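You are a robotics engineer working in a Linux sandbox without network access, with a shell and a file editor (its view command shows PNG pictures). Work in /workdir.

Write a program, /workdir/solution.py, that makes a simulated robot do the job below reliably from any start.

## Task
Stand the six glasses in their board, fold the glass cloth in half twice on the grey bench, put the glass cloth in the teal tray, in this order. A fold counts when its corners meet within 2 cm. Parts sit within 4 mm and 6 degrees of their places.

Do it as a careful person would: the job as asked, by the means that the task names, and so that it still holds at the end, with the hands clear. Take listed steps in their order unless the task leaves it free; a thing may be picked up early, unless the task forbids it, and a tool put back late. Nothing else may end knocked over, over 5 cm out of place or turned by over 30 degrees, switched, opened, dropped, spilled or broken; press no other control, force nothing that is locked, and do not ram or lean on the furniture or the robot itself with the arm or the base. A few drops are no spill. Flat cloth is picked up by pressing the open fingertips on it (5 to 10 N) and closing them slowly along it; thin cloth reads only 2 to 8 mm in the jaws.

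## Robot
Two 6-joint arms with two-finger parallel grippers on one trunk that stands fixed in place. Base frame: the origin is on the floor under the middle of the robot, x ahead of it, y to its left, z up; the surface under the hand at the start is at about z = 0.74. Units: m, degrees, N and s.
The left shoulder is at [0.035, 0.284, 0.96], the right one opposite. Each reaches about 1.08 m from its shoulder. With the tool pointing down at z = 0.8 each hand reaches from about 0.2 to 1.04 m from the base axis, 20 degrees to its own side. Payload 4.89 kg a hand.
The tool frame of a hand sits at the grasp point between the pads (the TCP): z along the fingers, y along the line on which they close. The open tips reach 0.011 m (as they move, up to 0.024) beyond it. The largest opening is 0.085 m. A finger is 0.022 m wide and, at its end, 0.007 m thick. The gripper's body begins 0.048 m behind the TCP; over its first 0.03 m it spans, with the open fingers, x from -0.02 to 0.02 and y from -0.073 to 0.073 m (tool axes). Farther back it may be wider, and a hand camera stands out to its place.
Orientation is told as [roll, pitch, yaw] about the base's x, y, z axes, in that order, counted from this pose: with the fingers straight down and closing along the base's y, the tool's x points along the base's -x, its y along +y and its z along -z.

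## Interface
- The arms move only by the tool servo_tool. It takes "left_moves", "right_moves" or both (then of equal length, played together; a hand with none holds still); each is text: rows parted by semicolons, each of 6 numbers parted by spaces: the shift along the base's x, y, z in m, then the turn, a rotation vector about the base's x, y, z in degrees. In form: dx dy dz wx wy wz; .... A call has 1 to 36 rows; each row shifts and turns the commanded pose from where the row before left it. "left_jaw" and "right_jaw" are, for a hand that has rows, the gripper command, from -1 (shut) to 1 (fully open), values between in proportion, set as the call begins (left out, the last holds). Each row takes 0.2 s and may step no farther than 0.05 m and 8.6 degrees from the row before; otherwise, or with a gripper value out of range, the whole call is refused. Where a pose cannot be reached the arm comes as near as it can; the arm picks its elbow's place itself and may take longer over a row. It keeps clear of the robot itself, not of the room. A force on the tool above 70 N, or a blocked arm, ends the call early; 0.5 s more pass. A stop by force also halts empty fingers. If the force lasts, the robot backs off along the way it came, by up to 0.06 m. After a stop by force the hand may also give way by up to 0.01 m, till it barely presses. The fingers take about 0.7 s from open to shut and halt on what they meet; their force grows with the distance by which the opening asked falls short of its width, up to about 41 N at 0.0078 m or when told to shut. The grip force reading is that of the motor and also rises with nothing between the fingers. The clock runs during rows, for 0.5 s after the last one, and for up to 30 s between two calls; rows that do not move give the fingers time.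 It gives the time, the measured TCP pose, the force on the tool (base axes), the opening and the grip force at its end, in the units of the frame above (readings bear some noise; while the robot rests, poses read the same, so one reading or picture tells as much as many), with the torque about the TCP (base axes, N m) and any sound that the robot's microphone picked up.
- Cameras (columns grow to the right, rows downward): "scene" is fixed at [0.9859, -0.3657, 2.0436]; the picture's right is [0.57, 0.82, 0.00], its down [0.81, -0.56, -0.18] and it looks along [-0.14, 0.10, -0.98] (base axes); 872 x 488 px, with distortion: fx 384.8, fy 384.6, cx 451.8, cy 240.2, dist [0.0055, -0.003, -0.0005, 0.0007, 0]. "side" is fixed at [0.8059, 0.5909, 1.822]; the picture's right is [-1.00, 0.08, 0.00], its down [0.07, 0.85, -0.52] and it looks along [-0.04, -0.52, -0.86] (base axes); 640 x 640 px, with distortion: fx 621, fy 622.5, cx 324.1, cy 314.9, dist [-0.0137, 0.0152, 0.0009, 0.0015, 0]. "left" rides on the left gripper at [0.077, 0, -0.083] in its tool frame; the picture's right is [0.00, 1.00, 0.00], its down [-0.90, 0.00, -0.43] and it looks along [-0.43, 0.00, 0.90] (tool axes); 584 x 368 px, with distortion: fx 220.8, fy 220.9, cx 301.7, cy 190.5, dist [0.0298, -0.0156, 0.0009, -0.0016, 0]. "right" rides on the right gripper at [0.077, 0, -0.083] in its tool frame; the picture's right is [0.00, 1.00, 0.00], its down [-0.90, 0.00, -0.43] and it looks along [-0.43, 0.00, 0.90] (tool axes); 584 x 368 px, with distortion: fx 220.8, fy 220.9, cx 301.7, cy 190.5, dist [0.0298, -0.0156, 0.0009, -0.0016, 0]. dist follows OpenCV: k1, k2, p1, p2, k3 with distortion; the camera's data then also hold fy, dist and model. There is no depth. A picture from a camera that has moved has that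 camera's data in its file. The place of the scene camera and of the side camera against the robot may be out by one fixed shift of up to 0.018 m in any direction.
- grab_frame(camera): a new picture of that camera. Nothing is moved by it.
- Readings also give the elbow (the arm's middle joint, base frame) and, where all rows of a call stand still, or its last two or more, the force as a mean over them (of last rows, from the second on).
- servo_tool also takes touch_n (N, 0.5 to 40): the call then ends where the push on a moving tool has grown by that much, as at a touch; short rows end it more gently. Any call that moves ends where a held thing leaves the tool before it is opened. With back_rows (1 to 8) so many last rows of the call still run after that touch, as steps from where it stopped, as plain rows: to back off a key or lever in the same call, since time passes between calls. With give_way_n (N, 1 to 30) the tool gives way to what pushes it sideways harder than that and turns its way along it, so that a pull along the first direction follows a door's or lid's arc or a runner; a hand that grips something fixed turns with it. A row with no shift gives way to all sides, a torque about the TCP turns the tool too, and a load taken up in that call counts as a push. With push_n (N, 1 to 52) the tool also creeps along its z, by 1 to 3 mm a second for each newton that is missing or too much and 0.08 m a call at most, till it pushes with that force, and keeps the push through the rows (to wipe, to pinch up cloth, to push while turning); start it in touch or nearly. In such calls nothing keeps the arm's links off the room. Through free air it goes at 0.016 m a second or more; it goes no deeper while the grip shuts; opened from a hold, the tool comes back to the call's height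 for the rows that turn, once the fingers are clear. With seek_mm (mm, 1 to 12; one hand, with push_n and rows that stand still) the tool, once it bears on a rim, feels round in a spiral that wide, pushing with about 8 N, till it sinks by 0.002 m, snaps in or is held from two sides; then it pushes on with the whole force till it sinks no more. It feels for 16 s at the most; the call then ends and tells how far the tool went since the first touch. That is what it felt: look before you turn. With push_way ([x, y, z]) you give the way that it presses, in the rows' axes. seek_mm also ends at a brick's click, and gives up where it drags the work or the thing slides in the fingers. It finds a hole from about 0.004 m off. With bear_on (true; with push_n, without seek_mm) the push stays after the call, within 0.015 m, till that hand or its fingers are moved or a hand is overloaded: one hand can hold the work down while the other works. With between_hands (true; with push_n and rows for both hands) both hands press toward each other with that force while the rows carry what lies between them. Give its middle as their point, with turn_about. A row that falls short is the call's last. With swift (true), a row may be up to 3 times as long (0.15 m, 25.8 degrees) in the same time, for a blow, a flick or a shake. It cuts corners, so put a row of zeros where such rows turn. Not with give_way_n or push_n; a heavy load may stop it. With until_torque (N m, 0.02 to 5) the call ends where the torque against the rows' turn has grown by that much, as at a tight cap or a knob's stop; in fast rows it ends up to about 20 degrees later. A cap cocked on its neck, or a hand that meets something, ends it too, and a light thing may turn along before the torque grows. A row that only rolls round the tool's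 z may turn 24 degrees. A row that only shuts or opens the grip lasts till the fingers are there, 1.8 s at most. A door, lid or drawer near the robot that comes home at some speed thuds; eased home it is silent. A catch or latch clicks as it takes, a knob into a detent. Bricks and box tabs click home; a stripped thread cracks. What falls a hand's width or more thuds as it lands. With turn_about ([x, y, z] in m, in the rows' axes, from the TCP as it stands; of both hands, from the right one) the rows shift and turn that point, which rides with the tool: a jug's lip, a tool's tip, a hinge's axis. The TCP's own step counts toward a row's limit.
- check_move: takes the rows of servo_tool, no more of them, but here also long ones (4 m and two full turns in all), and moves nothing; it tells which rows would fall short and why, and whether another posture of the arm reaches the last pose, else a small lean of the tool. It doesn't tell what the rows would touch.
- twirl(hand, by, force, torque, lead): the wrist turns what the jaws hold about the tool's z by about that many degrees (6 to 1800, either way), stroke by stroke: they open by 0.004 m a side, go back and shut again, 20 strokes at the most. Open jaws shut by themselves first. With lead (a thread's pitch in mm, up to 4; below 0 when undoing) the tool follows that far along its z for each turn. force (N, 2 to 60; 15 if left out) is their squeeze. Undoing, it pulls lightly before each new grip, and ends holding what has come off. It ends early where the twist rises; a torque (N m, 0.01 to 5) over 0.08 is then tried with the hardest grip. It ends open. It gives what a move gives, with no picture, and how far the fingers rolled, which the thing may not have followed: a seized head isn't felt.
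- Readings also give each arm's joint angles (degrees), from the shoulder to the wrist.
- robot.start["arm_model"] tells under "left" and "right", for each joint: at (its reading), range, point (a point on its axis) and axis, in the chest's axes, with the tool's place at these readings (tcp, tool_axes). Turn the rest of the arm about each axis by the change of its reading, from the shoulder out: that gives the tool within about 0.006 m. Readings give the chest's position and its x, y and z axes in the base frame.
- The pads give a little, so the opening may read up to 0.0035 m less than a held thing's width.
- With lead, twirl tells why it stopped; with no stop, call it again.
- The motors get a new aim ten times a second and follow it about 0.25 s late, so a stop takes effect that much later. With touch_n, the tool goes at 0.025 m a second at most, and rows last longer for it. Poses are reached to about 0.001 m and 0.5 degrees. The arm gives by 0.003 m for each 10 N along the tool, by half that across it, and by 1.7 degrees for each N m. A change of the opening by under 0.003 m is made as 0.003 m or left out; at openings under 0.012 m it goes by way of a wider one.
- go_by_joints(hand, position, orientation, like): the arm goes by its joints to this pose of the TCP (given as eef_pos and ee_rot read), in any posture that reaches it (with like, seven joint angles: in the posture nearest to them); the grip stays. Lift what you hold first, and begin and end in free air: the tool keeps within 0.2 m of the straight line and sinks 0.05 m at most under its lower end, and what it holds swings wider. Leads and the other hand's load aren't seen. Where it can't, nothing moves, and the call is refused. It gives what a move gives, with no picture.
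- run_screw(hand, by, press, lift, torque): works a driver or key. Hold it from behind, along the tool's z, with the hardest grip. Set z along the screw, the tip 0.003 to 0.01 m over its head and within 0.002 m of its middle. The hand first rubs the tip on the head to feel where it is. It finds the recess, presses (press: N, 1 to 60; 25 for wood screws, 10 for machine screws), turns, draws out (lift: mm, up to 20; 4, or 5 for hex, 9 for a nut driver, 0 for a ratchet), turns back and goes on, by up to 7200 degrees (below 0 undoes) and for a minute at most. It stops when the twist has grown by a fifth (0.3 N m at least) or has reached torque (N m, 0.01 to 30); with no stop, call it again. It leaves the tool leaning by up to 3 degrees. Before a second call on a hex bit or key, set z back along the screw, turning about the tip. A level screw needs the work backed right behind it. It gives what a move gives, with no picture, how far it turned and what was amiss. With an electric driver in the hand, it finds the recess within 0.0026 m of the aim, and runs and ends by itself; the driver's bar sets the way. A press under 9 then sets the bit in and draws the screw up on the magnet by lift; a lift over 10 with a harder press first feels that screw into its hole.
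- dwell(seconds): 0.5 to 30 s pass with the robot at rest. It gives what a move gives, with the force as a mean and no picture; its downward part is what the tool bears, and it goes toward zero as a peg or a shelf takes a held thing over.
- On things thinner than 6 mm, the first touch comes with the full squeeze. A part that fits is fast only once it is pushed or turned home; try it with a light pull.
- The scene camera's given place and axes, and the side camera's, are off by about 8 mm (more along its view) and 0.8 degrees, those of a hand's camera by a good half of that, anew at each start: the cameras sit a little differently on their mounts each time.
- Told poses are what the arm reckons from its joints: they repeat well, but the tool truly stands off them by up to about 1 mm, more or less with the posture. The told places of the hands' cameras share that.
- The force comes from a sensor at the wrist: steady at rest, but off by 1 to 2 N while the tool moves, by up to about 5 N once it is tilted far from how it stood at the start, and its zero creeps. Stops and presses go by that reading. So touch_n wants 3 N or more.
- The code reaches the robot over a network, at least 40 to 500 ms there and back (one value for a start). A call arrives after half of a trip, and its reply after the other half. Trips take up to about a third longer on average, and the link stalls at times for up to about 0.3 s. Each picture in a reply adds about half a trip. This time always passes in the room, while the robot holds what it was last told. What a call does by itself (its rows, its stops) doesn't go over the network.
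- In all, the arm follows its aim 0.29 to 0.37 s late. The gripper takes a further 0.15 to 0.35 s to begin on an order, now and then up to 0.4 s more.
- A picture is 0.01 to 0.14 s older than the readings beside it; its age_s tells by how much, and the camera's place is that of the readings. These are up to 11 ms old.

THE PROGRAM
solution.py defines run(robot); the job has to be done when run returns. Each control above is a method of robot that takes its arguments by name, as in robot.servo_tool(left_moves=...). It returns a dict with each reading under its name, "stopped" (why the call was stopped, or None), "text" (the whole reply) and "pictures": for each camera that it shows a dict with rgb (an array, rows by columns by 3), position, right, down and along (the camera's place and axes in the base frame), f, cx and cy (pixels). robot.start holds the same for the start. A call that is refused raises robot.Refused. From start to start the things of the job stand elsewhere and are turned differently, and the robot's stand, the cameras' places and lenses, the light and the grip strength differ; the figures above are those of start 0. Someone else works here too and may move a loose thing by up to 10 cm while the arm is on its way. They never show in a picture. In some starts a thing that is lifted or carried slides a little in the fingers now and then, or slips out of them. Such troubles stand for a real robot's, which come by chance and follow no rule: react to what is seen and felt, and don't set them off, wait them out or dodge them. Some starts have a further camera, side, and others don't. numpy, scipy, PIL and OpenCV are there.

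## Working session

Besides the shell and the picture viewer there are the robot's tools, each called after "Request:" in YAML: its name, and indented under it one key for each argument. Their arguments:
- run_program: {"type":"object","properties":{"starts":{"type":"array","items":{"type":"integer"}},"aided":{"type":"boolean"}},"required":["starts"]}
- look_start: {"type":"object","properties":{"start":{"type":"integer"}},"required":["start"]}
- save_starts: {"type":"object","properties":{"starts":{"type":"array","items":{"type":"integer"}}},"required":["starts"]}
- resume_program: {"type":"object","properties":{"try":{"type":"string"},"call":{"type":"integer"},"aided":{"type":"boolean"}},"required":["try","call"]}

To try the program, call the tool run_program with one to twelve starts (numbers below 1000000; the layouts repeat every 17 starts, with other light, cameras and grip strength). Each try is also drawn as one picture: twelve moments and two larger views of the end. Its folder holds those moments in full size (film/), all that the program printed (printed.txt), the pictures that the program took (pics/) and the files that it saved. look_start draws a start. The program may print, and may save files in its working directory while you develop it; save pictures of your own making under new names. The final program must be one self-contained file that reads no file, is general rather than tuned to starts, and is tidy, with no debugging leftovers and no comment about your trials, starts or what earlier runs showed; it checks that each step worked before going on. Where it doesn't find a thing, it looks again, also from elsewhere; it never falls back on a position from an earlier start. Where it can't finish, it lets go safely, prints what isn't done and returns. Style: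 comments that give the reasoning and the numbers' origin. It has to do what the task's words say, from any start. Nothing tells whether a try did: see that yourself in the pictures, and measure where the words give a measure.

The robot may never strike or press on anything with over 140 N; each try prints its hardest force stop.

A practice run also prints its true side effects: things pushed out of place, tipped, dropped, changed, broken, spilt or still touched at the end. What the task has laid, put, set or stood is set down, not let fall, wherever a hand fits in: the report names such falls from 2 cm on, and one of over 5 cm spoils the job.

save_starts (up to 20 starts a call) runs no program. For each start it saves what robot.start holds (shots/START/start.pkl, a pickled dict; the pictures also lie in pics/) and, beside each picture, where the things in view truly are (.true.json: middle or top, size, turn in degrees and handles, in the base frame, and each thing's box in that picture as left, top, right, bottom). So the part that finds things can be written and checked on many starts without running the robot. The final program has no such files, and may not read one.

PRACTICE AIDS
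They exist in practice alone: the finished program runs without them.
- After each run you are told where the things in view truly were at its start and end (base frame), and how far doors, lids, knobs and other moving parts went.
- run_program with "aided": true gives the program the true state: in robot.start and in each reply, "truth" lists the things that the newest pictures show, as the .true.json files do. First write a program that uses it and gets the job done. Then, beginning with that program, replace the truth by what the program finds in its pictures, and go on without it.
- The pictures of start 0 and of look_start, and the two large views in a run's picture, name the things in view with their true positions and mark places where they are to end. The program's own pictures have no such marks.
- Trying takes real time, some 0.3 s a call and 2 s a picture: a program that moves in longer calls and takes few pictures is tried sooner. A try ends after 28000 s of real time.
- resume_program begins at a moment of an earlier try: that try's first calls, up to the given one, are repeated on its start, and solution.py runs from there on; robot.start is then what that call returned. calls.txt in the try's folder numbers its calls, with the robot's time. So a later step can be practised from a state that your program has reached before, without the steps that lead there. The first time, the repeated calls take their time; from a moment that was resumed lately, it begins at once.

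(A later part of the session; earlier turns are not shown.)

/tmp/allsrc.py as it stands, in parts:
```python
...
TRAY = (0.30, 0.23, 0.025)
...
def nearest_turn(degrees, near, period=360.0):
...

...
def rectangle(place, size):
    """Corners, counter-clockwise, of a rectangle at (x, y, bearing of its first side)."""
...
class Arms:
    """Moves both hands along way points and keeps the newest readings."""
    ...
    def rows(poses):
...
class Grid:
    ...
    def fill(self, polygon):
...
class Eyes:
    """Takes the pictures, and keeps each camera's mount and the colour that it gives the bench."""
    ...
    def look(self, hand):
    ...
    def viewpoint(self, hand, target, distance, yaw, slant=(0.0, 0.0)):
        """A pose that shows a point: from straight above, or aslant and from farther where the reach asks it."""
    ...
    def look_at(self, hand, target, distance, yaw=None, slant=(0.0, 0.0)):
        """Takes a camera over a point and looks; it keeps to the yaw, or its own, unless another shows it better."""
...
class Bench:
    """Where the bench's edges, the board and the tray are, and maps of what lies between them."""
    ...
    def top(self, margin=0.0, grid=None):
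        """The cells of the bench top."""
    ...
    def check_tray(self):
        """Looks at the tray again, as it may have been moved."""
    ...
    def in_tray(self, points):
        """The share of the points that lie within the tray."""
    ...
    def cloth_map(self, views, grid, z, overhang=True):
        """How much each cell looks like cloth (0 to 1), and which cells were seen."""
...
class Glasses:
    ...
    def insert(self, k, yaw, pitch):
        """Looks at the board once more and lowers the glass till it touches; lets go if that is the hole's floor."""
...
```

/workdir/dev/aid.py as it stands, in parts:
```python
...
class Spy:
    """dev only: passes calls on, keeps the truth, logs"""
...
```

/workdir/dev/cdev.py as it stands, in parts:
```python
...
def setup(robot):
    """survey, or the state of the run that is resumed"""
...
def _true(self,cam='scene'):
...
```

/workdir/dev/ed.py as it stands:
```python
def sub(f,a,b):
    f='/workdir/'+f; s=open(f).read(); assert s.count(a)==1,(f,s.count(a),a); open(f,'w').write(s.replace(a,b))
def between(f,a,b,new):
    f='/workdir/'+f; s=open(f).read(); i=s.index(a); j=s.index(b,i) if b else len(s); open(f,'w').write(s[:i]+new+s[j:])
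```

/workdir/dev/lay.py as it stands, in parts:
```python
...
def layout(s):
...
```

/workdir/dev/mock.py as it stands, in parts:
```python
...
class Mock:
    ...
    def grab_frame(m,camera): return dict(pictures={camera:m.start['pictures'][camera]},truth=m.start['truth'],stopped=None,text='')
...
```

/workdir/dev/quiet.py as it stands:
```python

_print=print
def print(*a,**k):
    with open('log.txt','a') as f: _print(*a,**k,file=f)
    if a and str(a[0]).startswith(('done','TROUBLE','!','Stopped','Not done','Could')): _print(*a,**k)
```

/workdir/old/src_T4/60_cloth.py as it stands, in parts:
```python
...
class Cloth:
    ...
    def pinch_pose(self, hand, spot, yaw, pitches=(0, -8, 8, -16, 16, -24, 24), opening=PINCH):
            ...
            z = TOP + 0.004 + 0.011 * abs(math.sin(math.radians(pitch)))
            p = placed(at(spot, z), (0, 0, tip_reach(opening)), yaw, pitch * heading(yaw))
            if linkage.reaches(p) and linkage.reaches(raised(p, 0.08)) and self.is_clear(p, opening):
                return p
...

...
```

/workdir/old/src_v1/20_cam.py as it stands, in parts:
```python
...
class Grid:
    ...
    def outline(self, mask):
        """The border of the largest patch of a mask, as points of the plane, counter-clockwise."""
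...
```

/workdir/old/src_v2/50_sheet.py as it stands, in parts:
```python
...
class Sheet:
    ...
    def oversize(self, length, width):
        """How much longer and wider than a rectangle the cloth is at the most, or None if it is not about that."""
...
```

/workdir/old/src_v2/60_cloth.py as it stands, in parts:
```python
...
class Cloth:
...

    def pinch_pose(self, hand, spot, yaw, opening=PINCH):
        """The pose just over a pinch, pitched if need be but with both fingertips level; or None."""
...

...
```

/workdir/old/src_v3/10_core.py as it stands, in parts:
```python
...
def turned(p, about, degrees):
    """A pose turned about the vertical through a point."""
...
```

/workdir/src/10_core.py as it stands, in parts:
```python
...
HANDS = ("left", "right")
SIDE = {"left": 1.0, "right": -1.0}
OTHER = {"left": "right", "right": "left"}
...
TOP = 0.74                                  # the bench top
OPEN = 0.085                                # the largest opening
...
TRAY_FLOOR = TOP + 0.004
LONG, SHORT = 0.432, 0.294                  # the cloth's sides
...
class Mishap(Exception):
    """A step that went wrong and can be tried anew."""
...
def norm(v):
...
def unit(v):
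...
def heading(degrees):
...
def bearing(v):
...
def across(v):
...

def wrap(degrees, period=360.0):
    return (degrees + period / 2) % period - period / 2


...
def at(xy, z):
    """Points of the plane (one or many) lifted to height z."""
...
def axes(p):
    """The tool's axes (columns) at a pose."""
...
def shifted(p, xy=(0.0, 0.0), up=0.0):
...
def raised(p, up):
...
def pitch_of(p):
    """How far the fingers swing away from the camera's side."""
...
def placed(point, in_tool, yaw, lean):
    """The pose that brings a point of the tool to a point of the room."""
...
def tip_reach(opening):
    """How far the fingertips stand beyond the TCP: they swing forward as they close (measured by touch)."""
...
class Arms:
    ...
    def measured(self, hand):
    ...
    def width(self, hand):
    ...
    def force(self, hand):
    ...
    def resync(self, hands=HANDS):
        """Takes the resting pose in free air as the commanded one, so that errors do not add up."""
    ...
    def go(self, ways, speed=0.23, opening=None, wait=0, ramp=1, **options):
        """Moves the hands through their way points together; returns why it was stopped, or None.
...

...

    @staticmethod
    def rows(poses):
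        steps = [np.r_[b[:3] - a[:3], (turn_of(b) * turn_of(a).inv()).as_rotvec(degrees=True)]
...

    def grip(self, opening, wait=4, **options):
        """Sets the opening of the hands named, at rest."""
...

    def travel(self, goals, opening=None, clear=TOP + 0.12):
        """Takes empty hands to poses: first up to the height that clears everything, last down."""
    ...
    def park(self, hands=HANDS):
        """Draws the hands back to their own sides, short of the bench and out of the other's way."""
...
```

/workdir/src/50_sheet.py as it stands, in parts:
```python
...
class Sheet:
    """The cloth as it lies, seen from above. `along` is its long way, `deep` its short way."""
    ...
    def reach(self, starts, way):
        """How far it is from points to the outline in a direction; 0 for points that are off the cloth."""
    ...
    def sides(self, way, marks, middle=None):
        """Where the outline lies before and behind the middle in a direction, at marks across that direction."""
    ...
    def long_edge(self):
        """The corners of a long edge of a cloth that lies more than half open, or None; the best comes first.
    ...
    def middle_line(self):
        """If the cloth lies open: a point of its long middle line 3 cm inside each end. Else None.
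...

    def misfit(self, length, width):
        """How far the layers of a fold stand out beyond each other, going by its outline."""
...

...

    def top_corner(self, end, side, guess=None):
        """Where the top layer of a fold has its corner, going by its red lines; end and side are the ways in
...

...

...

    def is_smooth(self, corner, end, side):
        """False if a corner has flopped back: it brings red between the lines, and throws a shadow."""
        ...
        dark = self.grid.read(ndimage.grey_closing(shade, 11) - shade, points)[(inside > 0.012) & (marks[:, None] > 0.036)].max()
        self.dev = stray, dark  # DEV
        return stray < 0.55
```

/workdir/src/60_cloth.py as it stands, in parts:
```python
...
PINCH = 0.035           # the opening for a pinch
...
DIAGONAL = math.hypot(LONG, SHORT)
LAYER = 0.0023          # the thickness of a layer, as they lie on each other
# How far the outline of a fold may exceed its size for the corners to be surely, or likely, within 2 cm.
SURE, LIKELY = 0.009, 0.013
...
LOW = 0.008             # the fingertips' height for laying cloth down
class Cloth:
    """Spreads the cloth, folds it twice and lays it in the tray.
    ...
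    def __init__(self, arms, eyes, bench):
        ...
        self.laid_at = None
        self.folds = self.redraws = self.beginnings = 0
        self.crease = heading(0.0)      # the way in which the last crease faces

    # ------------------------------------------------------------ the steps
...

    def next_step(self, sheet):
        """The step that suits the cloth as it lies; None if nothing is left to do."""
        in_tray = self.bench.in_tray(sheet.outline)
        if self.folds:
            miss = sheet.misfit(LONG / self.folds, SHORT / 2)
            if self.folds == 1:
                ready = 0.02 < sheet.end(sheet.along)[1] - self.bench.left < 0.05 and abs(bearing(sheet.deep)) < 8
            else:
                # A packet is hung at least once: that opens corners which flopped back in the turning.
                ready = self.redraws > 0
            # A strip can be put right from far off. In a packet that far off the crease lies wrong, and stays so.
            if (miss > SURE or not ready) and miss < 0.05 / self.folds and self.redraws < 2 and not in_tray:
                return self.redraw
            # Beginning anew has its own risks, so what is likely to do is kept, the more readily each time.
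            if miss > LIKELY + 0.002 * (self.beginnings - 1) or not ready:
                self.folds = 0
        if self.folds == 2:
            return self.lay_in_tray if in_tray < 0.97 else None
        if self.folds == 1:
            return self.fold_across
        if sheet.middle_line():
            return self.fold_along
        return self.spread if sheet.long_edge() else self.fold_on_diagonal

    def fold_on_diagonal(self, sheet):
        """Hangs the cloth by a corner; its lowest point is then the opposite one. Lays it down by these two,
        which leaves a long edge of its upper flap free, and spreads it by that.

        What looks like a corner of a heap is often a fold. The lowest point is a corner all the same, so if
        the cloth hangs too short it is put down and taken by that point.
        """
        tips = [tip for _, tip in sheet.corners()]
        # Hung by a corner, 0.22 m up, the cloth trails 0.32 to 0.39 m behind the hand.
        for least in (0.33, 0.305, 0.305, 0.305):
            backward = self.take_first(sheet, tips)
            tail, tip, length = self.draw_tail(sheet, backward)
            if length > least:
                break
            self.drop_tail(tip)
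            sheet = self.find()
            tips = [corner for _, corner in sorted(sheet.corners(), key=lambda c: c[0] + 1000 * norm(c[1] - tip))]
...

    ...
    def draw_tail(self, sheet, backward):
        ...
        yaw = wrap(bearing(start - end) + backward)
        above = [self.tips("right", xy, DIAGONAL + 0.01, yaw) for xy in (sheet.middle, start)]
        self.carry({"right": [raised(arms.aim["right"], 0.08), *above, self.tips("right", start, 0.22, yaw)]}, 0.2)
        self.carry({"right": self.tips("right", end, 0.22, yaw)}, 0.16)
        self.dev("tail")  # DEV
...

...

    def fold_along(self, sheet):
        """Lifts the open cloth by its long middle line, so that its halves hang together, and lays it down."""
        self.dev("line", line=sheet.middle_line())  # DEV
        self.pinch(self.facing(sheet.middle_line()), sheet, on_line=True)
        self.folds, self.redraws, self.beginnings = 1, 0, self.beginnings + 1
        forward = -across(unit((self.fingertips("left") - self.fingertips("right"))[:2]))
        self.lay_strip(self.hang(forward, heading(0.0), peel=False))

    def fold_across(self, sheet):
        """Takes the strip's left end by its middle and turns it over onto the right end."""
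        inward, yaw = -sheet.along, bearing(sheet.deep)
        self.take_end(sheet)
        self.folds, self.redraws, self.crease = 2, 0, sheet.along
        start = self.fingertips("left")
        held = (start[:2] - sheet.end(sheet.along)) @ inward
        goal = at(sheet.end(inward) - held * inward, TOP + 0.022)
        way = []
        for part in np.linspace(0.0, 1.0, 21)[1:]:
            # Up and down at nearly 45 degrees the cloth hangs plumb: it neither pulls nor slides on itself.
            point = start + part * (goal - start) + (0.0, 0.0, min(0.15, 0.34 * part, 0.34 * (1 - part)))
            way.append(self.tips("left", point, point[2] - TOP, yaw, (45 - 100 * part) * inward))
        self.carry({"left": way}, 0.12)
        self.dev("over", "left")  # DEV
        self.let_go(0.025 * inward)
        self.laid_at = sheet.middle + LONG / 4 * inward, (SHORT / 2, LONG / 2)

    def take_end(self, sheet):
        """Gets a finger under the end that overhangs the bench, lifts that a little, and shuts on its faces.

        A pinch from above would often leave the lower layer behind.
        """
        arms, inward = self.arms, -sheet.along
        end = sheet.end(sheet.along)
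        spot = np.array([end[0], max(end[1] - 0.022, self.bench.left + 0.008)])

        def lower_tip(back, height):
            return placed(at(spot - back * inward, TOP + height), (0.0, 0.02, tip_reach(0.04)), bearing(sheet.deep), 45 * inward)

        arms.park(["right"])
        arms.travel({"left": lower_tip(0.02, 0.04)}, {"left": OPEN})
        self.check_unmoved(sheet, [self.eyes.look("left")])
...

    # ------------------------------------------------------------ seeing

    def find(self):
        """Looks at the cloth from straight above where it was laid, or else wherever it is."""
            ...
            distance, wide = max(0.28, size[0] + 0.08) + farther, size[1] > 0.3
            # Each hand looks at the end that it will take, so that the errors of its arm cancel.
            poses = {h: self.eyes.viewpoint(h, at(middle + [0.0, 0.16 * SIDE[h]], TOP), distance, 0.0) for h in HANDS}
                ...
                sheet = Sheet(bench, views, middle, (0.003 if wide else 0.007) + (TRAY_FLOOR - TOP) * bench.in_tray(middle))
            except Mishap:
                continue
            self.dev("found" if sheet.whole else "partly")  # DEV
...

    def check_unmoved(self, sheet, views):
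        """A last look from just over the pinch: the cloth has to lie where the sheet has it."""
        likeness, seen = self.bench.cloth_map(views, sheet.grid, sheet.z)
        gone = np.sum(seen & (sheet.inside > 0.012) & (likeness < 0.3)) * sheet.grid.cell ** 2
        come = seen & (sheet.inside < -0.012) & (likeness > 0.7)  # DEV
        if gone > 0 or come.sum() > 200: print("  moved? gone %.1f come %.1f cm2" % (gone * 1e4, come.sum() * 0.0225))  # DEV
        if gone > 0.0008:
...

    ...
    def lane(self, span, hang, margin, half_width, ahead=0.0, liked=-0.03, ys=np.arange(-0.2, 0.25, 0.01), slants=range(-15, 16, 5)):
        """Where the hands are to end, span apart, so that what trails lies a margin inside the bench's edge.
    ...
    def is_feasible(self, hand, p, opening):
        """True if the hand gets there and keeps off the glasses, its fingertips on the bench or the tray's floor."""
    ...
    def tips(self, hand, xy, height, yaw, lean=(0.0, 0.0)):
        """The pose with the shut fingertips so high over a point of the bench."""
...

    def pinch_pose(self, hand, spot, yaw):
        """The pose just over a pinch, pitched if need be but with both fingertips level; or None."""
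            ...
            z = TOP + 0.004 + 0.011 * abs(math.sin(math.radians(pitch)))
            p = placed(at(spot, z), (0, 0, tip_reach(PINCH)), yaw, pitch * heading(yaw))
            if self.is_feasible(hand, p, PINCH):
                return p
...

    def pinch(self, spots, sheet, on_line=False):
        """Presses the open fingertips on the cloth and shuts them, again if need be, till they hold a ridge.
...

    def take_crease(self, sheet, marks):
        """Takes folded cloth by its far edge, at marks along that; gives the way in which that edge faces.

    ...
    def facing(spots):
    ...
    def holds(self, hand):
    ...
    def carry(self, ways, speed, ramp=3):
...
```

```bash
cd /workdir; python3 - <<'E'
import sys; sys.path.insert(0,'dev')
from ed import *
F='src/60_cloth.py'; S='src/50_sheet.py'
sub(S,'''        self.dev = stray, dark  # DEV
        return stray < 0.55
''','''        print("  stray %.2f dark %.2f" % (stray, dark))  # DEV
        # Flat cloth reads up to 0.4 and 0.12, a flap about 0.9 and 0.2.
        return stray < 0.6 and dark < 0.155
''')
between(S,'    def misfit(','    def top_corner(','''    def oversize(self, way, size, breadth):
        """How far the layers of a fold stand out beyond each other in a direction, going by its outline."""
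        before, behind = self.sides(way, np.linspace(-0.5, 0.5, 13) * (breadth - 0.04))
        over = behind - before - size - 0.005       # blur and the cloth's thickness add 5 mm
        print("  oversize", (1000 * over).round().astype(int))  # DEV
        return max(over.max(), -np.median(over))

''')
between(F,'# How far the outline of a fold','LOW = ','''# How far apart the corners that show may be: of the task's 2 cm, the height of the stack and the corners that
# are hidden in it take their share.
NEAT = 0.013
OVERHANG = 0.033        # how far cloth stands out over an edge for a finger to get under it
''')
sub(F,'''        self.folds = self.redraws = self.beginnings = 0
        self.crease = heading(0.0)      # the way in which the last crease faces
''','''        self.folds = self.beginnings = 0
        self.open_end = None            # the way in which the packet's short hems face
        self.lower_corner = None        # the corner that the second fold was aimed at
''')
between(F,'    def next_step(','    def fold_on_diagonal(','''    def next_step(self, sheet):
        """The step that suits the cloth as it lies; None if nothing is left to do."""
        if self.folds == 1 and self.is_neat_strip(sheet):
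            return self.fold_across
        if self.folds == 2 and self.is_neat_packet(sheet):
            if self.bench.in_tray(sheet.outline) > 0.97:
                return None
            stands_out = self.bench.edge - sheet.top_corner(*self.hems(sheet))[0]
            print("  stands out %.3f" % stands_out)  # DEV
            return self.lay_in_tray if stands_out > OVERHANG else self.slide_out
        if self.folds:  # DEV
            print("!anew from", self.folds)  # DEV
        self.folds = 0
        if sheet.middle_line():
            return self.fold_along
        return self.spread if sheet.long_edge() else self.fold_on_diagonal

    def tolerance(self):
        """Beginning anew has its own risks, so what is likely to do is kept, the more readily each time."""
        return NEAT + 0.0015 * (self.beginnings - 1)

    def is_neat_strip(self, sheet):
        """True if the first fold is even and its left end stands out over the bench as it should."""
        right, left = self.strip_corners(sheet)
        print("  strip", right, left, "%.3f overhang %.3f" % (norm(left - right), left[1] - self.bench.left))  # DEV
        return (sheet.oversize(sheet.deep, SHORT / 2, LONG - 0.05) < self.tolerance()
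                and abs(norm(left - right) - LONG) < self.tolerance()
                and abs(left[1] - self.bench.left - OVERHANG) < 0.014 and abs(bearing(sheet.deep)) < 8
                and sheet.is_smooth(right, -sheet.along, -sheet.deep))

    def is_neat_packet(self, sheet):
        """True if the corners of the second fold meet, as far as can be seen."""
        end, side = self.hems(sheet)
        corner = sheet.top_corner(end, side)
        # A lower layer shows if it is the longer one; if not, it is known where it lay before the turn.
        beyond = [max(0.0, sheet.reach(corner - 0.03 * (end + side), way) - 0.034) for way in (end, side)]
        lower, self.lower_corner = self.lower_corner, None
        print("  packet", corner, "beyond", np.round(beyond, 3), "off", None if lower is None else corner - lower)  # DEV
        misses = [norm(beyond), 0.0 if lower is None else norm(corner - lower),
                  sheet.oversize(end, LONG / 2, SHORT / 2 - 0.04) - 0.004]
        return max(misses) < self.tolerance() and sheet.area > 0.15 * LONG * SHORT and sheet.is_smooth(corner, end, side)

    @staticmethod
    def strip_corners(sheet):
        right = sheet.top_corner(-sheet.along, -sheet.deep)
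        return right, sheet.top_corner(sheet.along, -sheet.deep, right + LONG * sheet.along)

    def hems(self, sheet):
        """The ways in which the packet's short and long hems face; all four corners lie where they meet."""
        end = max((sheet.along, -sheet.along), key=lambda way: way @ self.open_end)
        return end, -across(end)

''')
between(F,'    def fold_along(','    # ------------------------------------------------------------ seeing','''    def fold_along(self, sheet):
        """Lifts the open cloth by its long middle line, so that its halves hang together, and lays it down
        with its left end standing out over the bench's left edge."""
        arms = self.arms
        self.dev("line", line=sheet.middle_line())  # DEV
        self.pinch(self.facing(sheet.middle_line()), sheet, on_line=True)
        self.folds, self.beginnings = 1, self.beginnings + 1
        left, right = (self.fingertips(h)[:2] for h in HANDS)

        def hung(hand, turn):
            xy, yaw = (left + right) / 2 + SIDE[hand] * turned(left - right, turn) / 2, arms.aim[hand][5] + turn
            return self.tips(hand, xy, SHORT / 2 + 0.02, yaw, pitch_of(arms.aim[hand]) * heading(yaw))

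        self.carry({h: hung(h, 0.0) for h in HANDS}, 0.15)
        self.carry({h: [hung(h, turn) for turn in np.linspace(0.0, 90 - bearing(left - right), 10)] for h in HANDS}, 0.1, 0)
        # The fingers hold 2 cm of each half, and 3 cm inside each end once any pleat is drawn out.
        self.draw_on(max(norm(left - right) + 0.002, LONG - 0.07), SHORT / 2 - 0.02, 0.015, LONG / 2, roll=30.0,
                     ys=[self.bench.left + OVERHANG - LONG / 2], slants=[0])

    def fold_across(self, sheet):
        """Takes the strip's left end and turns it over onto the right end."""
        right, left = self.strip_corners(sheet)
        inward, deep = unit(right - left), across(unit(right - left))
        # Farther from the open side, a single layer's corner flops back; nearer, the creased corner tucks under.
        spot = left + HOLD_IN * deep
        spot += (spot[1] - self.bench.left - 0.008) * inward
        held = (spot - left) @ inward + 0.004
        self.take_faces("left", sheet, spot, inward)
        self.folds, self.open_end, self.lower_corner = 2, inward, right
        start, yaw = self.fingertips("left"), self.arms.aim["left"][5]
        goal = at(right + HOLD_IN * deep - held * inward, TOP + 0.022)
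        way = []
        for part in np.linspace(0.0, 1.0, 21)[1:]:
            # Up and down at nearly 45 degrees the cloth hangs plumb: it neither pulls nor slides on itself.
            point = start + part * (goal - start) + (0.0, 0.0, min(0.15, 0.34 * part, 0.34 * (1 - part)))
            way.append(self.tips("left", point, point[2] - TOP, yaw, (45 - 100 * part) * inward))
        self.carry({"left": way}, 0.12)
        self.dev("over", "left")  # DEV
        self.let_go(0.025 * inward)
        self.laid_at = right + SHORT / 4 * deep - 0.09 * inward, (SHORT / 2, LONG / 2)

    def slide_out(self, sheet):
        """Pushes the packet by its far side, with the open fingers, till its open side stands out over the bench."""
        arms = self.arms
        far = sheet.middle + np.mean(sheet.sides(sheet.deep, [-0.046, 0.046])[1]) * sheet.deep
        # The corner that the lines give lies 4 mm outside the hem.
        push = sheet.top_corner(*self.hems(sheet))[0] + 0.004 - (self.bench.edge - OVERHANG - 0.003)
        start = self.pinch_pose("left", far + 0.019 * sheet.deep, bearing(sheet.deep), OPEN)
        if start is None:
            raise Mishap("there is no room to push the cloth")
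        arms.travel({"left": raised(start, 0.04)}, {"left": OPEN})
        self.check_unmoved(sheet, [self.eyes.look("left")])
        arms.go({"left": raised(start, 0.004)}, speed=0.1)
        arms.go({"left": raised(start, -0.008)}, ramp=0, touch_n=4)
        start = raised(arms.measured("left"), 0.0015)
        print("  pusher z %.4f push %.3f" % ((start[:3] + axes(start)[:, 2] * tip_reach(OPEN))[2], push), arms.aim["left"][2] - start[2], arms.force("left"))  # DEV
        # A finger is 22 mm wide and the outline 2 mm too large, so it first crosses a gap of 10 mm.
        end = shifted(start, (-push - 0.010, 0.0))
        arms.go({"left": [start, end, shifted(end, (0.008, 0.0)), shifted(end, (0.008, 0.0), 0.04)]}, speed=0.04, wait=1)
        arms.resync(["left"])
        self.dev("slid", "left")  # DEV
        self.laid_at = sheet.middle - (push, 0.0), (SHORT / 2, LONG / 2)

    def lay_in_tray(self, sheet):
        """Takes the packet where its corners meet, so that they stay together, and trails it into the tray."""
        arms, bench = self.arms, self.bench
        end, side = self.hems(sheet)
        corner = sheet.top_corner(end, side)
        arms.park(["left"])
        bench.check_tray()
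        inward = turned(-side, 35.0)
        spot = corner - 0.028 * end
        spot += (spot[0] - bench.edge + 0.014) * side
        self.take_faces("right", sheet, spot, inward)
        middle = corner - LONG / 4 * end - SHORT / 4 * side
        yaw, turn = arms.aim["right"][5], wrap(wrap(bench.tray[2], 180.0) - bearing(end))
        self.open_end = turned(end, turn)
        self.carry({"right": [self.tips("right", spot + 0.05 * inward, 0.1, yaw, 35 * inward),
                              self.tips("right", middle, 0.25, yaw, 20 * inward)]}, 0.12)
        self.dev("hung")  # DEV
        # It trails straight behind the hand. Swung back by more than 20 degrees, the hand would meet the rim.
        goal = bench.tray[:2] + turned(spot - middle, turn)
        way = unit(goal - bench.tray[:2])

        def trailing(short, height):
            return self.tips("right", goal - short * way, height, yaw + turn, 20 * turned(inward, turn))

        run_up = (goal[0] - bench.edge + 0.04) / way[0]
        for height in (0.25, 0.045):
            self.carry({"right": trailing(run_up, height)}, 0.15)
        self.carry({"right": trailing(0.3, 0.045)}, 0.12, 2)  # DEV
        self.dev("on", "right")  # DEV
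        self.carry({"right": trailing(0.15, 0.045)}, 0.12, 2)  # DEV
        self.dev("rim", "right")  # DEV
        self.carry({"right": [trailing(0.08, 0.045), trailing(0.0, TRAY_FLOOR - TOP + LOW + 0.006)]}, 0.12, 2)
        self.dev("laid", "right")  # DEV
        self.let_go(0.015 * way)
        self.laid_at = bench.tray[:2], (LONG / 2, SHORT / 2)

''')
between(F,'    def take_crease(','    @staticmethod\n    def facing','''    def take_faces(self, hand, sheet, spot, inward):
        """Gets a finger under cloth that overhangs the bench, lifts that a little, and shuts on its faces.

        A pinch from above would often leave the lower layers behind.
        """
        arms, yaw = self.arms, wrap(bearing(inward) + 90, 180.0)
        lower = (0.0, -0.02 * np.sign(across(heading(yaw)) @ inward), tip_reach(0.04))

        def lower_tip(back, height):
            return placed(at(spot - back * inward, TOP + height), lower, yaw, 45 * inward)

        arms.park([OTHER[hand]])
        arms.travel({hand: lower_tip(0.02, 0.04)}, {hand: OPEN})
        self.check_unmoved(sheet, [self.eyes.look(hand)])
        # The overhang droops by up to 17 mm; the open finger passes 8 mm lower than it ends.
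        if stopped := arms.go({hand: [lower_tip(0.02, -0.016), lower_tip(0.0, -0.016)]}, speed=0.08, wait=1):
            raise Mishap(stopped)
        arms.grip({hand: 0.04})
        self.dev("under", hand)  # DEV
        arms.go({hand: lower_tip(0.0, 0.004)}, speed=0.05, wait=1)
        arms.grip({hand: 0.0}, wait=1)
        arms.go({hand: arms.aim[hand]}, wait=3)
        print("  faces %.2f mm" % (1000 * arms.width(hand)), self.fingertips(hand))  # DEV
        self.dev("shut", hand)  # DEV
        self.holding = [hand]
        if not self.holds(hand):
            self.let_go(0.0)
            raise Mishap("the overhang was missed")

''')
sub(F,'''    def pinch_pose(self, hand, spot, yaw):''','''    def pinch_pose(self, hand, spot, yaw, opening=PINCH):''')
sub(F,'''(0, 0, tip_reach(PINCH)), yaw, pitch * heading(yaw))
            if self.is_feasible(hand, p, PINCH):''','''(0, 0, tip_reach(opening)), yaw, pitch * heading(yaw))
            if self.is_feasible(hand, p, opening):''')
sub(F,'''LAYER = 0.0023          # the thickness of a layer, as they lie on each other
''','''HOLD_IN = 0.058         # from the strip's open side to where its end is held
''')
between(F,'            # Each hand looks at the end that it will take','            except Mishap:\n                continue','''            spots = [middle + (0.0, 0.16 * SIDE[h]) for h in HANDS] if wide else [middle]
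            poses = {h: self.eyes.viewpoint(h, at(spot, TOP), distance, 0.0) for h, spot in zip(HANDS, spots)}
            if wide and not self.folds and all(p is not None for p in poses.values()):
                # Each hand looks at the end that it will take, so that the errors of its arm cancel.
                arms.travel(poses, {h: OPEN for h in HANDS})
                views = [self.eyes.look(h) for h in HANDS]
            else:
                hand = "left" if self.folds and middle[1] > 0.0 else "right"
                arms.park([OTHER[hand]])
                views = [self.eyes.look_at(hand, at(spot, TOP), distance, 0.0) for spot in spots]
            height = (0.003, 0.004, 0.009)[self.folds] + (TRAY_FLOOR - TOP) * bench.in_tray(middle)
            try:
                sheet = Sheet(bench, views, middle, height, overhang=not self.folds)
''')
sub(F,'''        likeness, seen = self.bench.cloth_map(views, sheet.grid, sheet.z)
        gone = np.sum(seen & (sheet.inside > 0.012) & (likeness < 0.3)) * sheet.grid.cell ** 2
''','''        likeness, seen = self.bench.cloth_map(views, sheet.grid, sheet.z)
        seen &= self.bench.top(0.012, sheet.grid)
        gone = np.sum(seen & (sheet.inside > 0.012) & (likeness < 0.3)) * sheet.grid.cell ** 2
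''')
sub(F,'''        above = [self.tips("right", xy, DIAGONAL + 0.01, yaw) for xy in (sheet.middle, start)]
        self.carry({"right": [raised(arms.aim["right"], 0.08), *above, self.tips("right", start, 0.22, yaw)]}, 0.2)
''','''        # The hold has to prove itself over the bench before the cloth is taken beyond the edge.
        self.carry({"right": [raised(arms.aim["right"], 0.08), self.tips("right", sheet.middle, DIAGONAL + 0.01, yaw)]}, 0.2)
        print("  hangs %.1f mm" % (1000 * arms.width("right")))  # DEV
        self.carry({"right": [self.tips("right", start, height, yaw) for height in (DIAGONAL + 0.01, 0.22)]}, 0.2)
''')
sub('src/10_core.py','''def wrap(degrees''','''def turned(v, degrees):
    return norm(v) * heading(bearing(v) + degrees)


def wrap(degrees''')
E
bash dev/b.sh; cat dev/mock3.py
```

```text
"""dev: the second fold and the tray on the kinematic stand-in"""
import sys,re,runpy,os
os.chdir('/tmp'); src=open('/workdir/dev/mock.py').read().replace("runpy.run_path('/workdir/solution.py')['run'](Mock())","")
exec(src); G={}; exec(compile(open('/workdir/solution.py').read(),'solution.py','exec'),G); globals().update({k:v for k,v in G.items() if k[0]!='_'})
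G['print']=lambda *a,**k:None; print=__builtins__.print
sys.path.insert(0,'/workdir/dev'); import lay
Bench.cloth_map=lambda self,views,grid,z:(grid.fill(shape[0])*1.0,np.ones(grid.shape,bool))
Bench.find_rectangle=lambda s,*a:s.tray; G["BOUND"]=1e9
Cloth.bear_down=lambda *a:None; Arms.width=lambda self,h:max(0.005,self.reading[h+'_grip_width']); Cloth.dev=Cloth.dev_before=Cloth.dev_after=Cloth.dev_close=lambda *a,**k:None
for s in range(17):
    r=Spy(Mock()); A=Arms(r); E=Eyes(A); B=Bench(A,E); L=lay.layout(s); B.board,B.tray,B.edge,B.left=L.board,L.tray,L.edge,L.left
    C=Cloth(A,E,B); m=np.array([B.edge+0.18,max(0.0,rectangle(B.tray,TRAY)[:,1].max()+0.24)]); shape=[rectangle((*m,90),(LONG,SHORT))]
    ends=[]; lane=C.lane; C.lane=lambda *a,**k:(ends.append(lane(*a,**k)),ends[-1])[1]
    try:
        C.fold_along(C.find()); e,f=ends[-1]; b=bearing(f)+90; m=(e['left']+e['right'])/2+(0.02-SHORT/4)*f
        shape[0]=rectangle((*m,b),(LONG+0.009,SHORT/2+0.004)); print(s,'edge %.2f'%B.edge,m.round(3),A.aim['right'][3:].round(),end=' ')
        C.fold_across(C.find()); print('folded',A.aim['left'][3:].round(),end=' ')
        shape[0]=rectangle((*(m-LONG/4*heading(b)),b),(LONG/2+0.009,SHORT/2+0.004)); C.redraw(C.find()); e,f=ends[-1]; print('redrawn',e['left'].round(2),end=' ')
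        shape[0]=rectangle((*(e['left']+(0.02-LONG/4)*f),bearing(f)),(LONG/2+0.009,SHORT/2+0.004)); C.lay_in_tray(C.find()); print('laid',A.aim['right'][3:].round())
    except Mishap as e: print('MISHAP',e)
```

```bash
cd /workdir; python3 - <<'E'
import sys; sys.path.insert(0,'dev')
from ed import *
sub('src/60_cloth.py','''(0.003, 0.004, 0.009)[self.folds] +''','''(0.0035 if wide else 0.008) +''')
between('dev/mock3.py','for s in range(17):','','''Bench.cloth_map=lambda self,views,grid,z,overhang=True:(grid.fill(shape[0])*1.0*(overhang|self.top(0.002,grid)),np.ones(grid.shape,bool))
Sheet.top_corner=lambda s,end,side,guess=None:shape[0][np.argmax(shape[0]@(end+side))].copy(); Sheet.is_smooth=lambda *a:True
for s in range(17):
    r=Spy(Mock()); A=Arms(r); E=Eyes(A); B=Bench(A,E); L=lay.layout(s); B.board,B.tray,B.edge,B.left=L.board,L.tray,L.edge,L.left
    C=Cloth(A,E,B); m=np.array([B.edge+0.18,max(0.0,rectangle(B.tray,TRAY)[:,1].max()+0.24)]); shape=[rectangle((*m,90),(LONG,SHORT))]
    ends=[]; lane=C.lane; C.lane=lambda *a,**k:(ends.append(lane(*a,**k)),ends[-1])[1]
    def step():
        sh=C.find(); f=C.next_step(sh); print(f and f.__name__,end=' '); f and f(sh)
    try:
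        C.fold_along(C.find()); e,f=ends[-1]; b=bearing(f)+90; m=(e['left']+e['right'])/2+(0.02-SHORT/4)*f
        shape[0]=rectangle((*m,b),(LONG,SHORT/2+0.004)); print(s,'edge %.2f'%B.edge,m.round(3),end=' ')
        step(); m=m-LONG/4*heading(b)
        shape[0]=rectangle((*m,b),(LONG/2,SHORT/2+0.004)); step(); print(A.aim['left'][3:].round(),end=' ')
        shape[0]=rectangle((B.edge-0.04+SHORT/4,m[1],b),(LONG/2,SHORT/2+0.004)); step(); print(A.aim['right'].round(2),end=' ')
        shape[0]=rectangle(B.tray,(LONG/2,SHORT/2+0.004)); step(); print()
    except Mishap as e: print('MISHAP',e)
''')
E
bash dev/b.sh; python3 dev/mock3.py 0 2>&1 | cut -c1-200
```

```text
0 edge 0.49 [0.579 0.257] fold_across slide_out [ 0. -0. -0.] lay_in_tray [ 0.82 -0.5   0.88 -0.    0.   32.  ] None 
1 edge 0.44 [0.529 0.257] fold_across slide_out [-0.  0.  0.] lay_in_tray [ 0.85 -0.54  0.88 -0.   -0.   36.54] None 
2 edge 0.44 [0.529 0.457] fold_across slide_out [ 0. -0.  0.] lay_in_tray [ 0.79 -0.42  0.88 -0.    0.   12.02] None 
3 edge 0.54 [0.629 0.357] fold_across slide_out [-0. -0.  0.] lay_in_tray [ 0.96 -0.4   0.88  3.99  5.91 56.  ] None 
4 edge 0.54 [0.629 0.357] fold_across slide_out [-0. -0. -0.] lay_in_tray [ 0.93 -0.47  0.88  1.36  1.8  52.96] None 
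5 edge 0.49 [0.579 0.307] fold_across slide_out [ 0. -0.  0.] lay_in_tray [ 0.92 -0.52  0.88 -0.   -0.   32.76] None 
6 edge 0.44 [0.529 0.307] fold_across slide_out [-0. -0.  0.] lay_in_tray [ 0.73 -0.5   0.88 -0.    0.   21.05] None 
7 edge 0.44 [0.529 0.407] fold_across slide_out [-0. -0.  0.] lay_in_tray [ 0.85 -0.49  0.88  0.    0.   24.  ] None 
8 edge 0.59 [0.679 0.357] fold_across slide_out [-0.  0. -0.] lay_in_tray [ 0.92 -0.41  0.88 -0.   -0.   34.  ] None 
9 edge 0.49 [0.579 0.257] fold_across slide_out [ 0.  0. -0.] lay_in_tray [ 0.92 -0.54  0.88  0.9   1.43 57.65] None 
10 edge 0.44 [0.529 0.257] fold_across slide_out [0. 0. 0.] lay_in_tray [ 0.76 -0.6   0.88 -0.    0.   44.  ] None 
11 edge 0.54 [0.629 0.407] fold_across slide_out [ 0.  0. -0.] lay_in_tray [ 0.84 -0.48  0.88 -0.   -0.   26.  ] None 
12 edge 0.44 [0.529 0.257] fold_across slide_out [-0. -0.  0.] lay_in_tray [ 0.86 -0.54  0.88 -0.    0.   56.  ] None 
13 edge 0.44 [0.529 0.407] fold_across slide_out [8. 0. 0.] lay_in_tray [ 0.86 -0.49  0.88 -0.    0.   23.  ] None 
14 edge 0.49 [0.579 0.357] fold_across slide_out [-0.  0. -0.] lay_in_tray [ 0.9  -0.55  0.88 -0.    0.   32.  ] None 
15 edge 0.59 [0.679 0.457] fold_across slide_out [ 0. -0.  0.] lay_in_tray [ 0.93 -0.35  0.88 -0.    0.   28.  ] None 
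16 edge 0.54 [0.629 0.257] fold_across slide_out [-0.  0.  0.] lay_in_tray [ 0.83 -0.55  0.88  0.    0.   35.  ] None 
```

```bash
cd /workdir; cat > dev/x_chk3.py <<'E'
def run(robot):
    robot=Spy(robot); A=Arms(robot); A.park()
    for y in (0.07,0.17,0.27):
        inward=heading(35); yaw=-55
        P=[placed(at(np.array([0.426,y])-b*inward,TOP+h),(0,-0.02,tip_reach(0.04)),yaw,45*inward) for b,h in((0.02,0.12),(0.02,-0.016),(0,-0.016))]
        A.travel({'right':P[0]})
        o=robot.check_move(right_moves=A.rows(P)); print('!',y,o['text'][:200].replace('\n',' '),A.reading['right_joint angles'])
    robot.grab_frame(camera='scene')
E
bash dev/b.sh dev/x_chk3.py
cat > dev/x_f3.py <<'E'
def run(robot):
    robot,A,E,B,resumed=setup(robot)
    A.aim['left'][5]=nearest_turn(A.aim['left'][5],0); A.aim['right'][5]=nearest_turn(A.aim['right'][5],0)
    try:
        C=Cloth(A,E,B); C.folds=1; C.beginnings=1; c=_true(C); C.laid_at=(c[:,:2].mean(0)+(0.07,0),(0.17,0.43))
        for k in range(6):
            sh=C.find(); f=C.next_step(sh); print('STEP',robot.n,f and f.__name__)
            if f is None or C.folds==0: break
            f(sh)
    except (Trouble,Mishap) as e: print('TROUBLE',e)
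    print('done',robot.n,robot.t)
E
python3 dev/mkstate.py 064_start88 064_start101 064_start89 064_start93 053_start75
```

```text
(no output)
```

Request:
run_program:
  starts: [2]
  aided: true

```text
start 2: the program ran to its end; ended at 11 s after 8 calls; force stops 0; side effects: none; picture: runs/065_start2/film.png
truly, at the start (base frame, m): tasting board middle [0.833, 0.342, 0.75], turned 157.0 degrees; tasting glass middle [0.593, 0.562, 0.77], turned 136.0 degrees; tasting glass middle [0.509, 0.332, 0.77], turned -74.0 degrees; tasting glass middle [0.515, 0.234, 0.77], turned -79.0 degrees; tasting glass middle [0.587, 0.458, 0.77], turned -24.0 degrees; tasting glass middle [0.5, 0.462, 0.77], turned 110.0 degrees; tasting glass middle [0.715, 0.194, 0.77], turned 75.0 degrees; glass cloth middle [0.621, 0.023, 0.762], its own corners [[0.606, 0.121, 0.758], [0.689, 0.069, 0.742], [0.659, 0.037, 0.802], [0.529, -0.084, 0.741]], 24% lying open; grey bench top [0.78, 0.05, 0.74], turned -90.0 degrees; linen tray top [0.714, -0.316, 0.744], turned -113.0 degrees; teal tray middle [0.714, -0.316, 0.752], turned -113.0 degrees
truly, at the end (base frame, m): tasting board middle [0.833, 0.342, 0.75], turned 157.0 degrees; tasting glass middle [0.593, 0.562, 0.77], turned 136.0 degrees; tasting glass middle [0.509, 0.332, 0.77], turned -74.0 degrees; tasting glass middle [0.515, 0.234, 0.77], turned -79.0 degrees; tasting glass middle [0.587, 0.458, 0.77], turned -24.0 degrees; tasting glass middle [0.5, 0.462, 0.77], turned 110.0 degrees; tasting glass middle [0.715, 0.194, 0.77], turned 75.0 degrees; glass cloth middle [0.621, 0.023, 0.762], its own corners [[0.606, 0.121, 0.758], [0.689, 0.069, 0.742], [0.659, 0.037, 0.802], [0.529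, -0.084, 0.741]], 24% lying open; grey bench top [0.78, 0.05, 0.74], turned -90.0 degrees; linen tray top [0.714, -0.316, 0.744], turned -113.0 degrees
! 0.07 every row is in reach [43.2, 24.6, 0.0, 130.8, 200.0, 95.7, 95.8]
! 0.17 every row is in reach [51.6, 31.5, 0.0, 116.0, 191.2, 101.6, 101.9]
! 0.27 every row is in reach [57.7, 39.4, 0.0, 99.4, 181.4, 105.9, 106.7]
```

```bash
cd /workdir && ls src dev && wc -l src/*.py && cat dev/x_f3.py && cat dev/b.sh
```

```text
dev:
aid.py
b.sh
base0.py
build.sh
cdev.py
cl.py
cl.sh
dist.py
e1.py
ed.py
f2s.py
last.py
lay.py
lay2.py
lib.py
mkstate.py
mock.py
mock2.py
mock3.py
mock4.py
mont.py
mt.py
pm.py
pp.py
ps.py
ps2.py
qg.py
quiet.py
show.py
state.py
t1.py
t2.py
t_cl.py
t_lay.py
t_room.py
t_top.py
t_tray.py
v1.py
v2.py
x.py
x_chk.py
x_chk2.py
x_chk3.py
x_clear.py
x_f2.py
x_f3.py
x_glass.py

src:
10_core.py
20_cam.py
30_bench.py
40_glasses.py
50_sheet.py
60_cloth.py
90_run.py
   291 src/10_core.py
   248 src/20_cam.py
   206 src/30_bench.py
   412 src/40_glasses.py
   178 src/50_sheet.py
   572 src/60_cloth.py
    26 src/90_run.py
  1933 total
def run(robot):
    robot,A,E,B,resumed=setup(robot)
    A.aim['left'][5]=nearest_turn(A.aim['left'][5],0); A.aim['right'][5]=nearest_turn(A.aim['right'][5],0)
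    try:
        C=Cloth(A,E,B); C.folds=1; C.beginnings=1; c=_true(C); C.laid_at=(c[:,:2].mean(0)+(0.07,0),(0.17,0.43))
        for k in range(6):
            sh=C.find(); f=C.next_step(sh); print('STEP',robot.n,f and f.__name__)
            if f is None or C.folds==0: break
            f(sh)
    except (Trouble,Mishap) as e: print('TROUBLE',e)
    print('done',robot.n,robot.t)
#!/bin/bash
cd /workdir; bash dev/build.sh src/90_run.py dev/quiet.py dev/aid.py dev/state.py dev/cdev.py ${1:-dev/x.py}
python3 - <<'P'
import ast,glob,collections
t=ast.parse(''.join(open(f).read() for f in sorted(glob.glob('/workdir/src/*.py'))))
def names(body):
    for n in body:
        if isinstance(n,(ast.FunctionDef,ast.ClassDef)): yield n.name
        if isinstance(n,ast.Assign): yield from (x.id for k in n.targets for x in ast.walk(k) if isinstance(x,ast.Name))
for b in [t.body]+[n.body for n in t.body if isinstance(n,ast.ClassDef)]:
    d=[k for k,v in collections.Counter(names(b)).items() if v>1]
    if d: print('DUPLICATE',d)
P
python3 -m pyflakes solution.py 2>/dev/null | head
```

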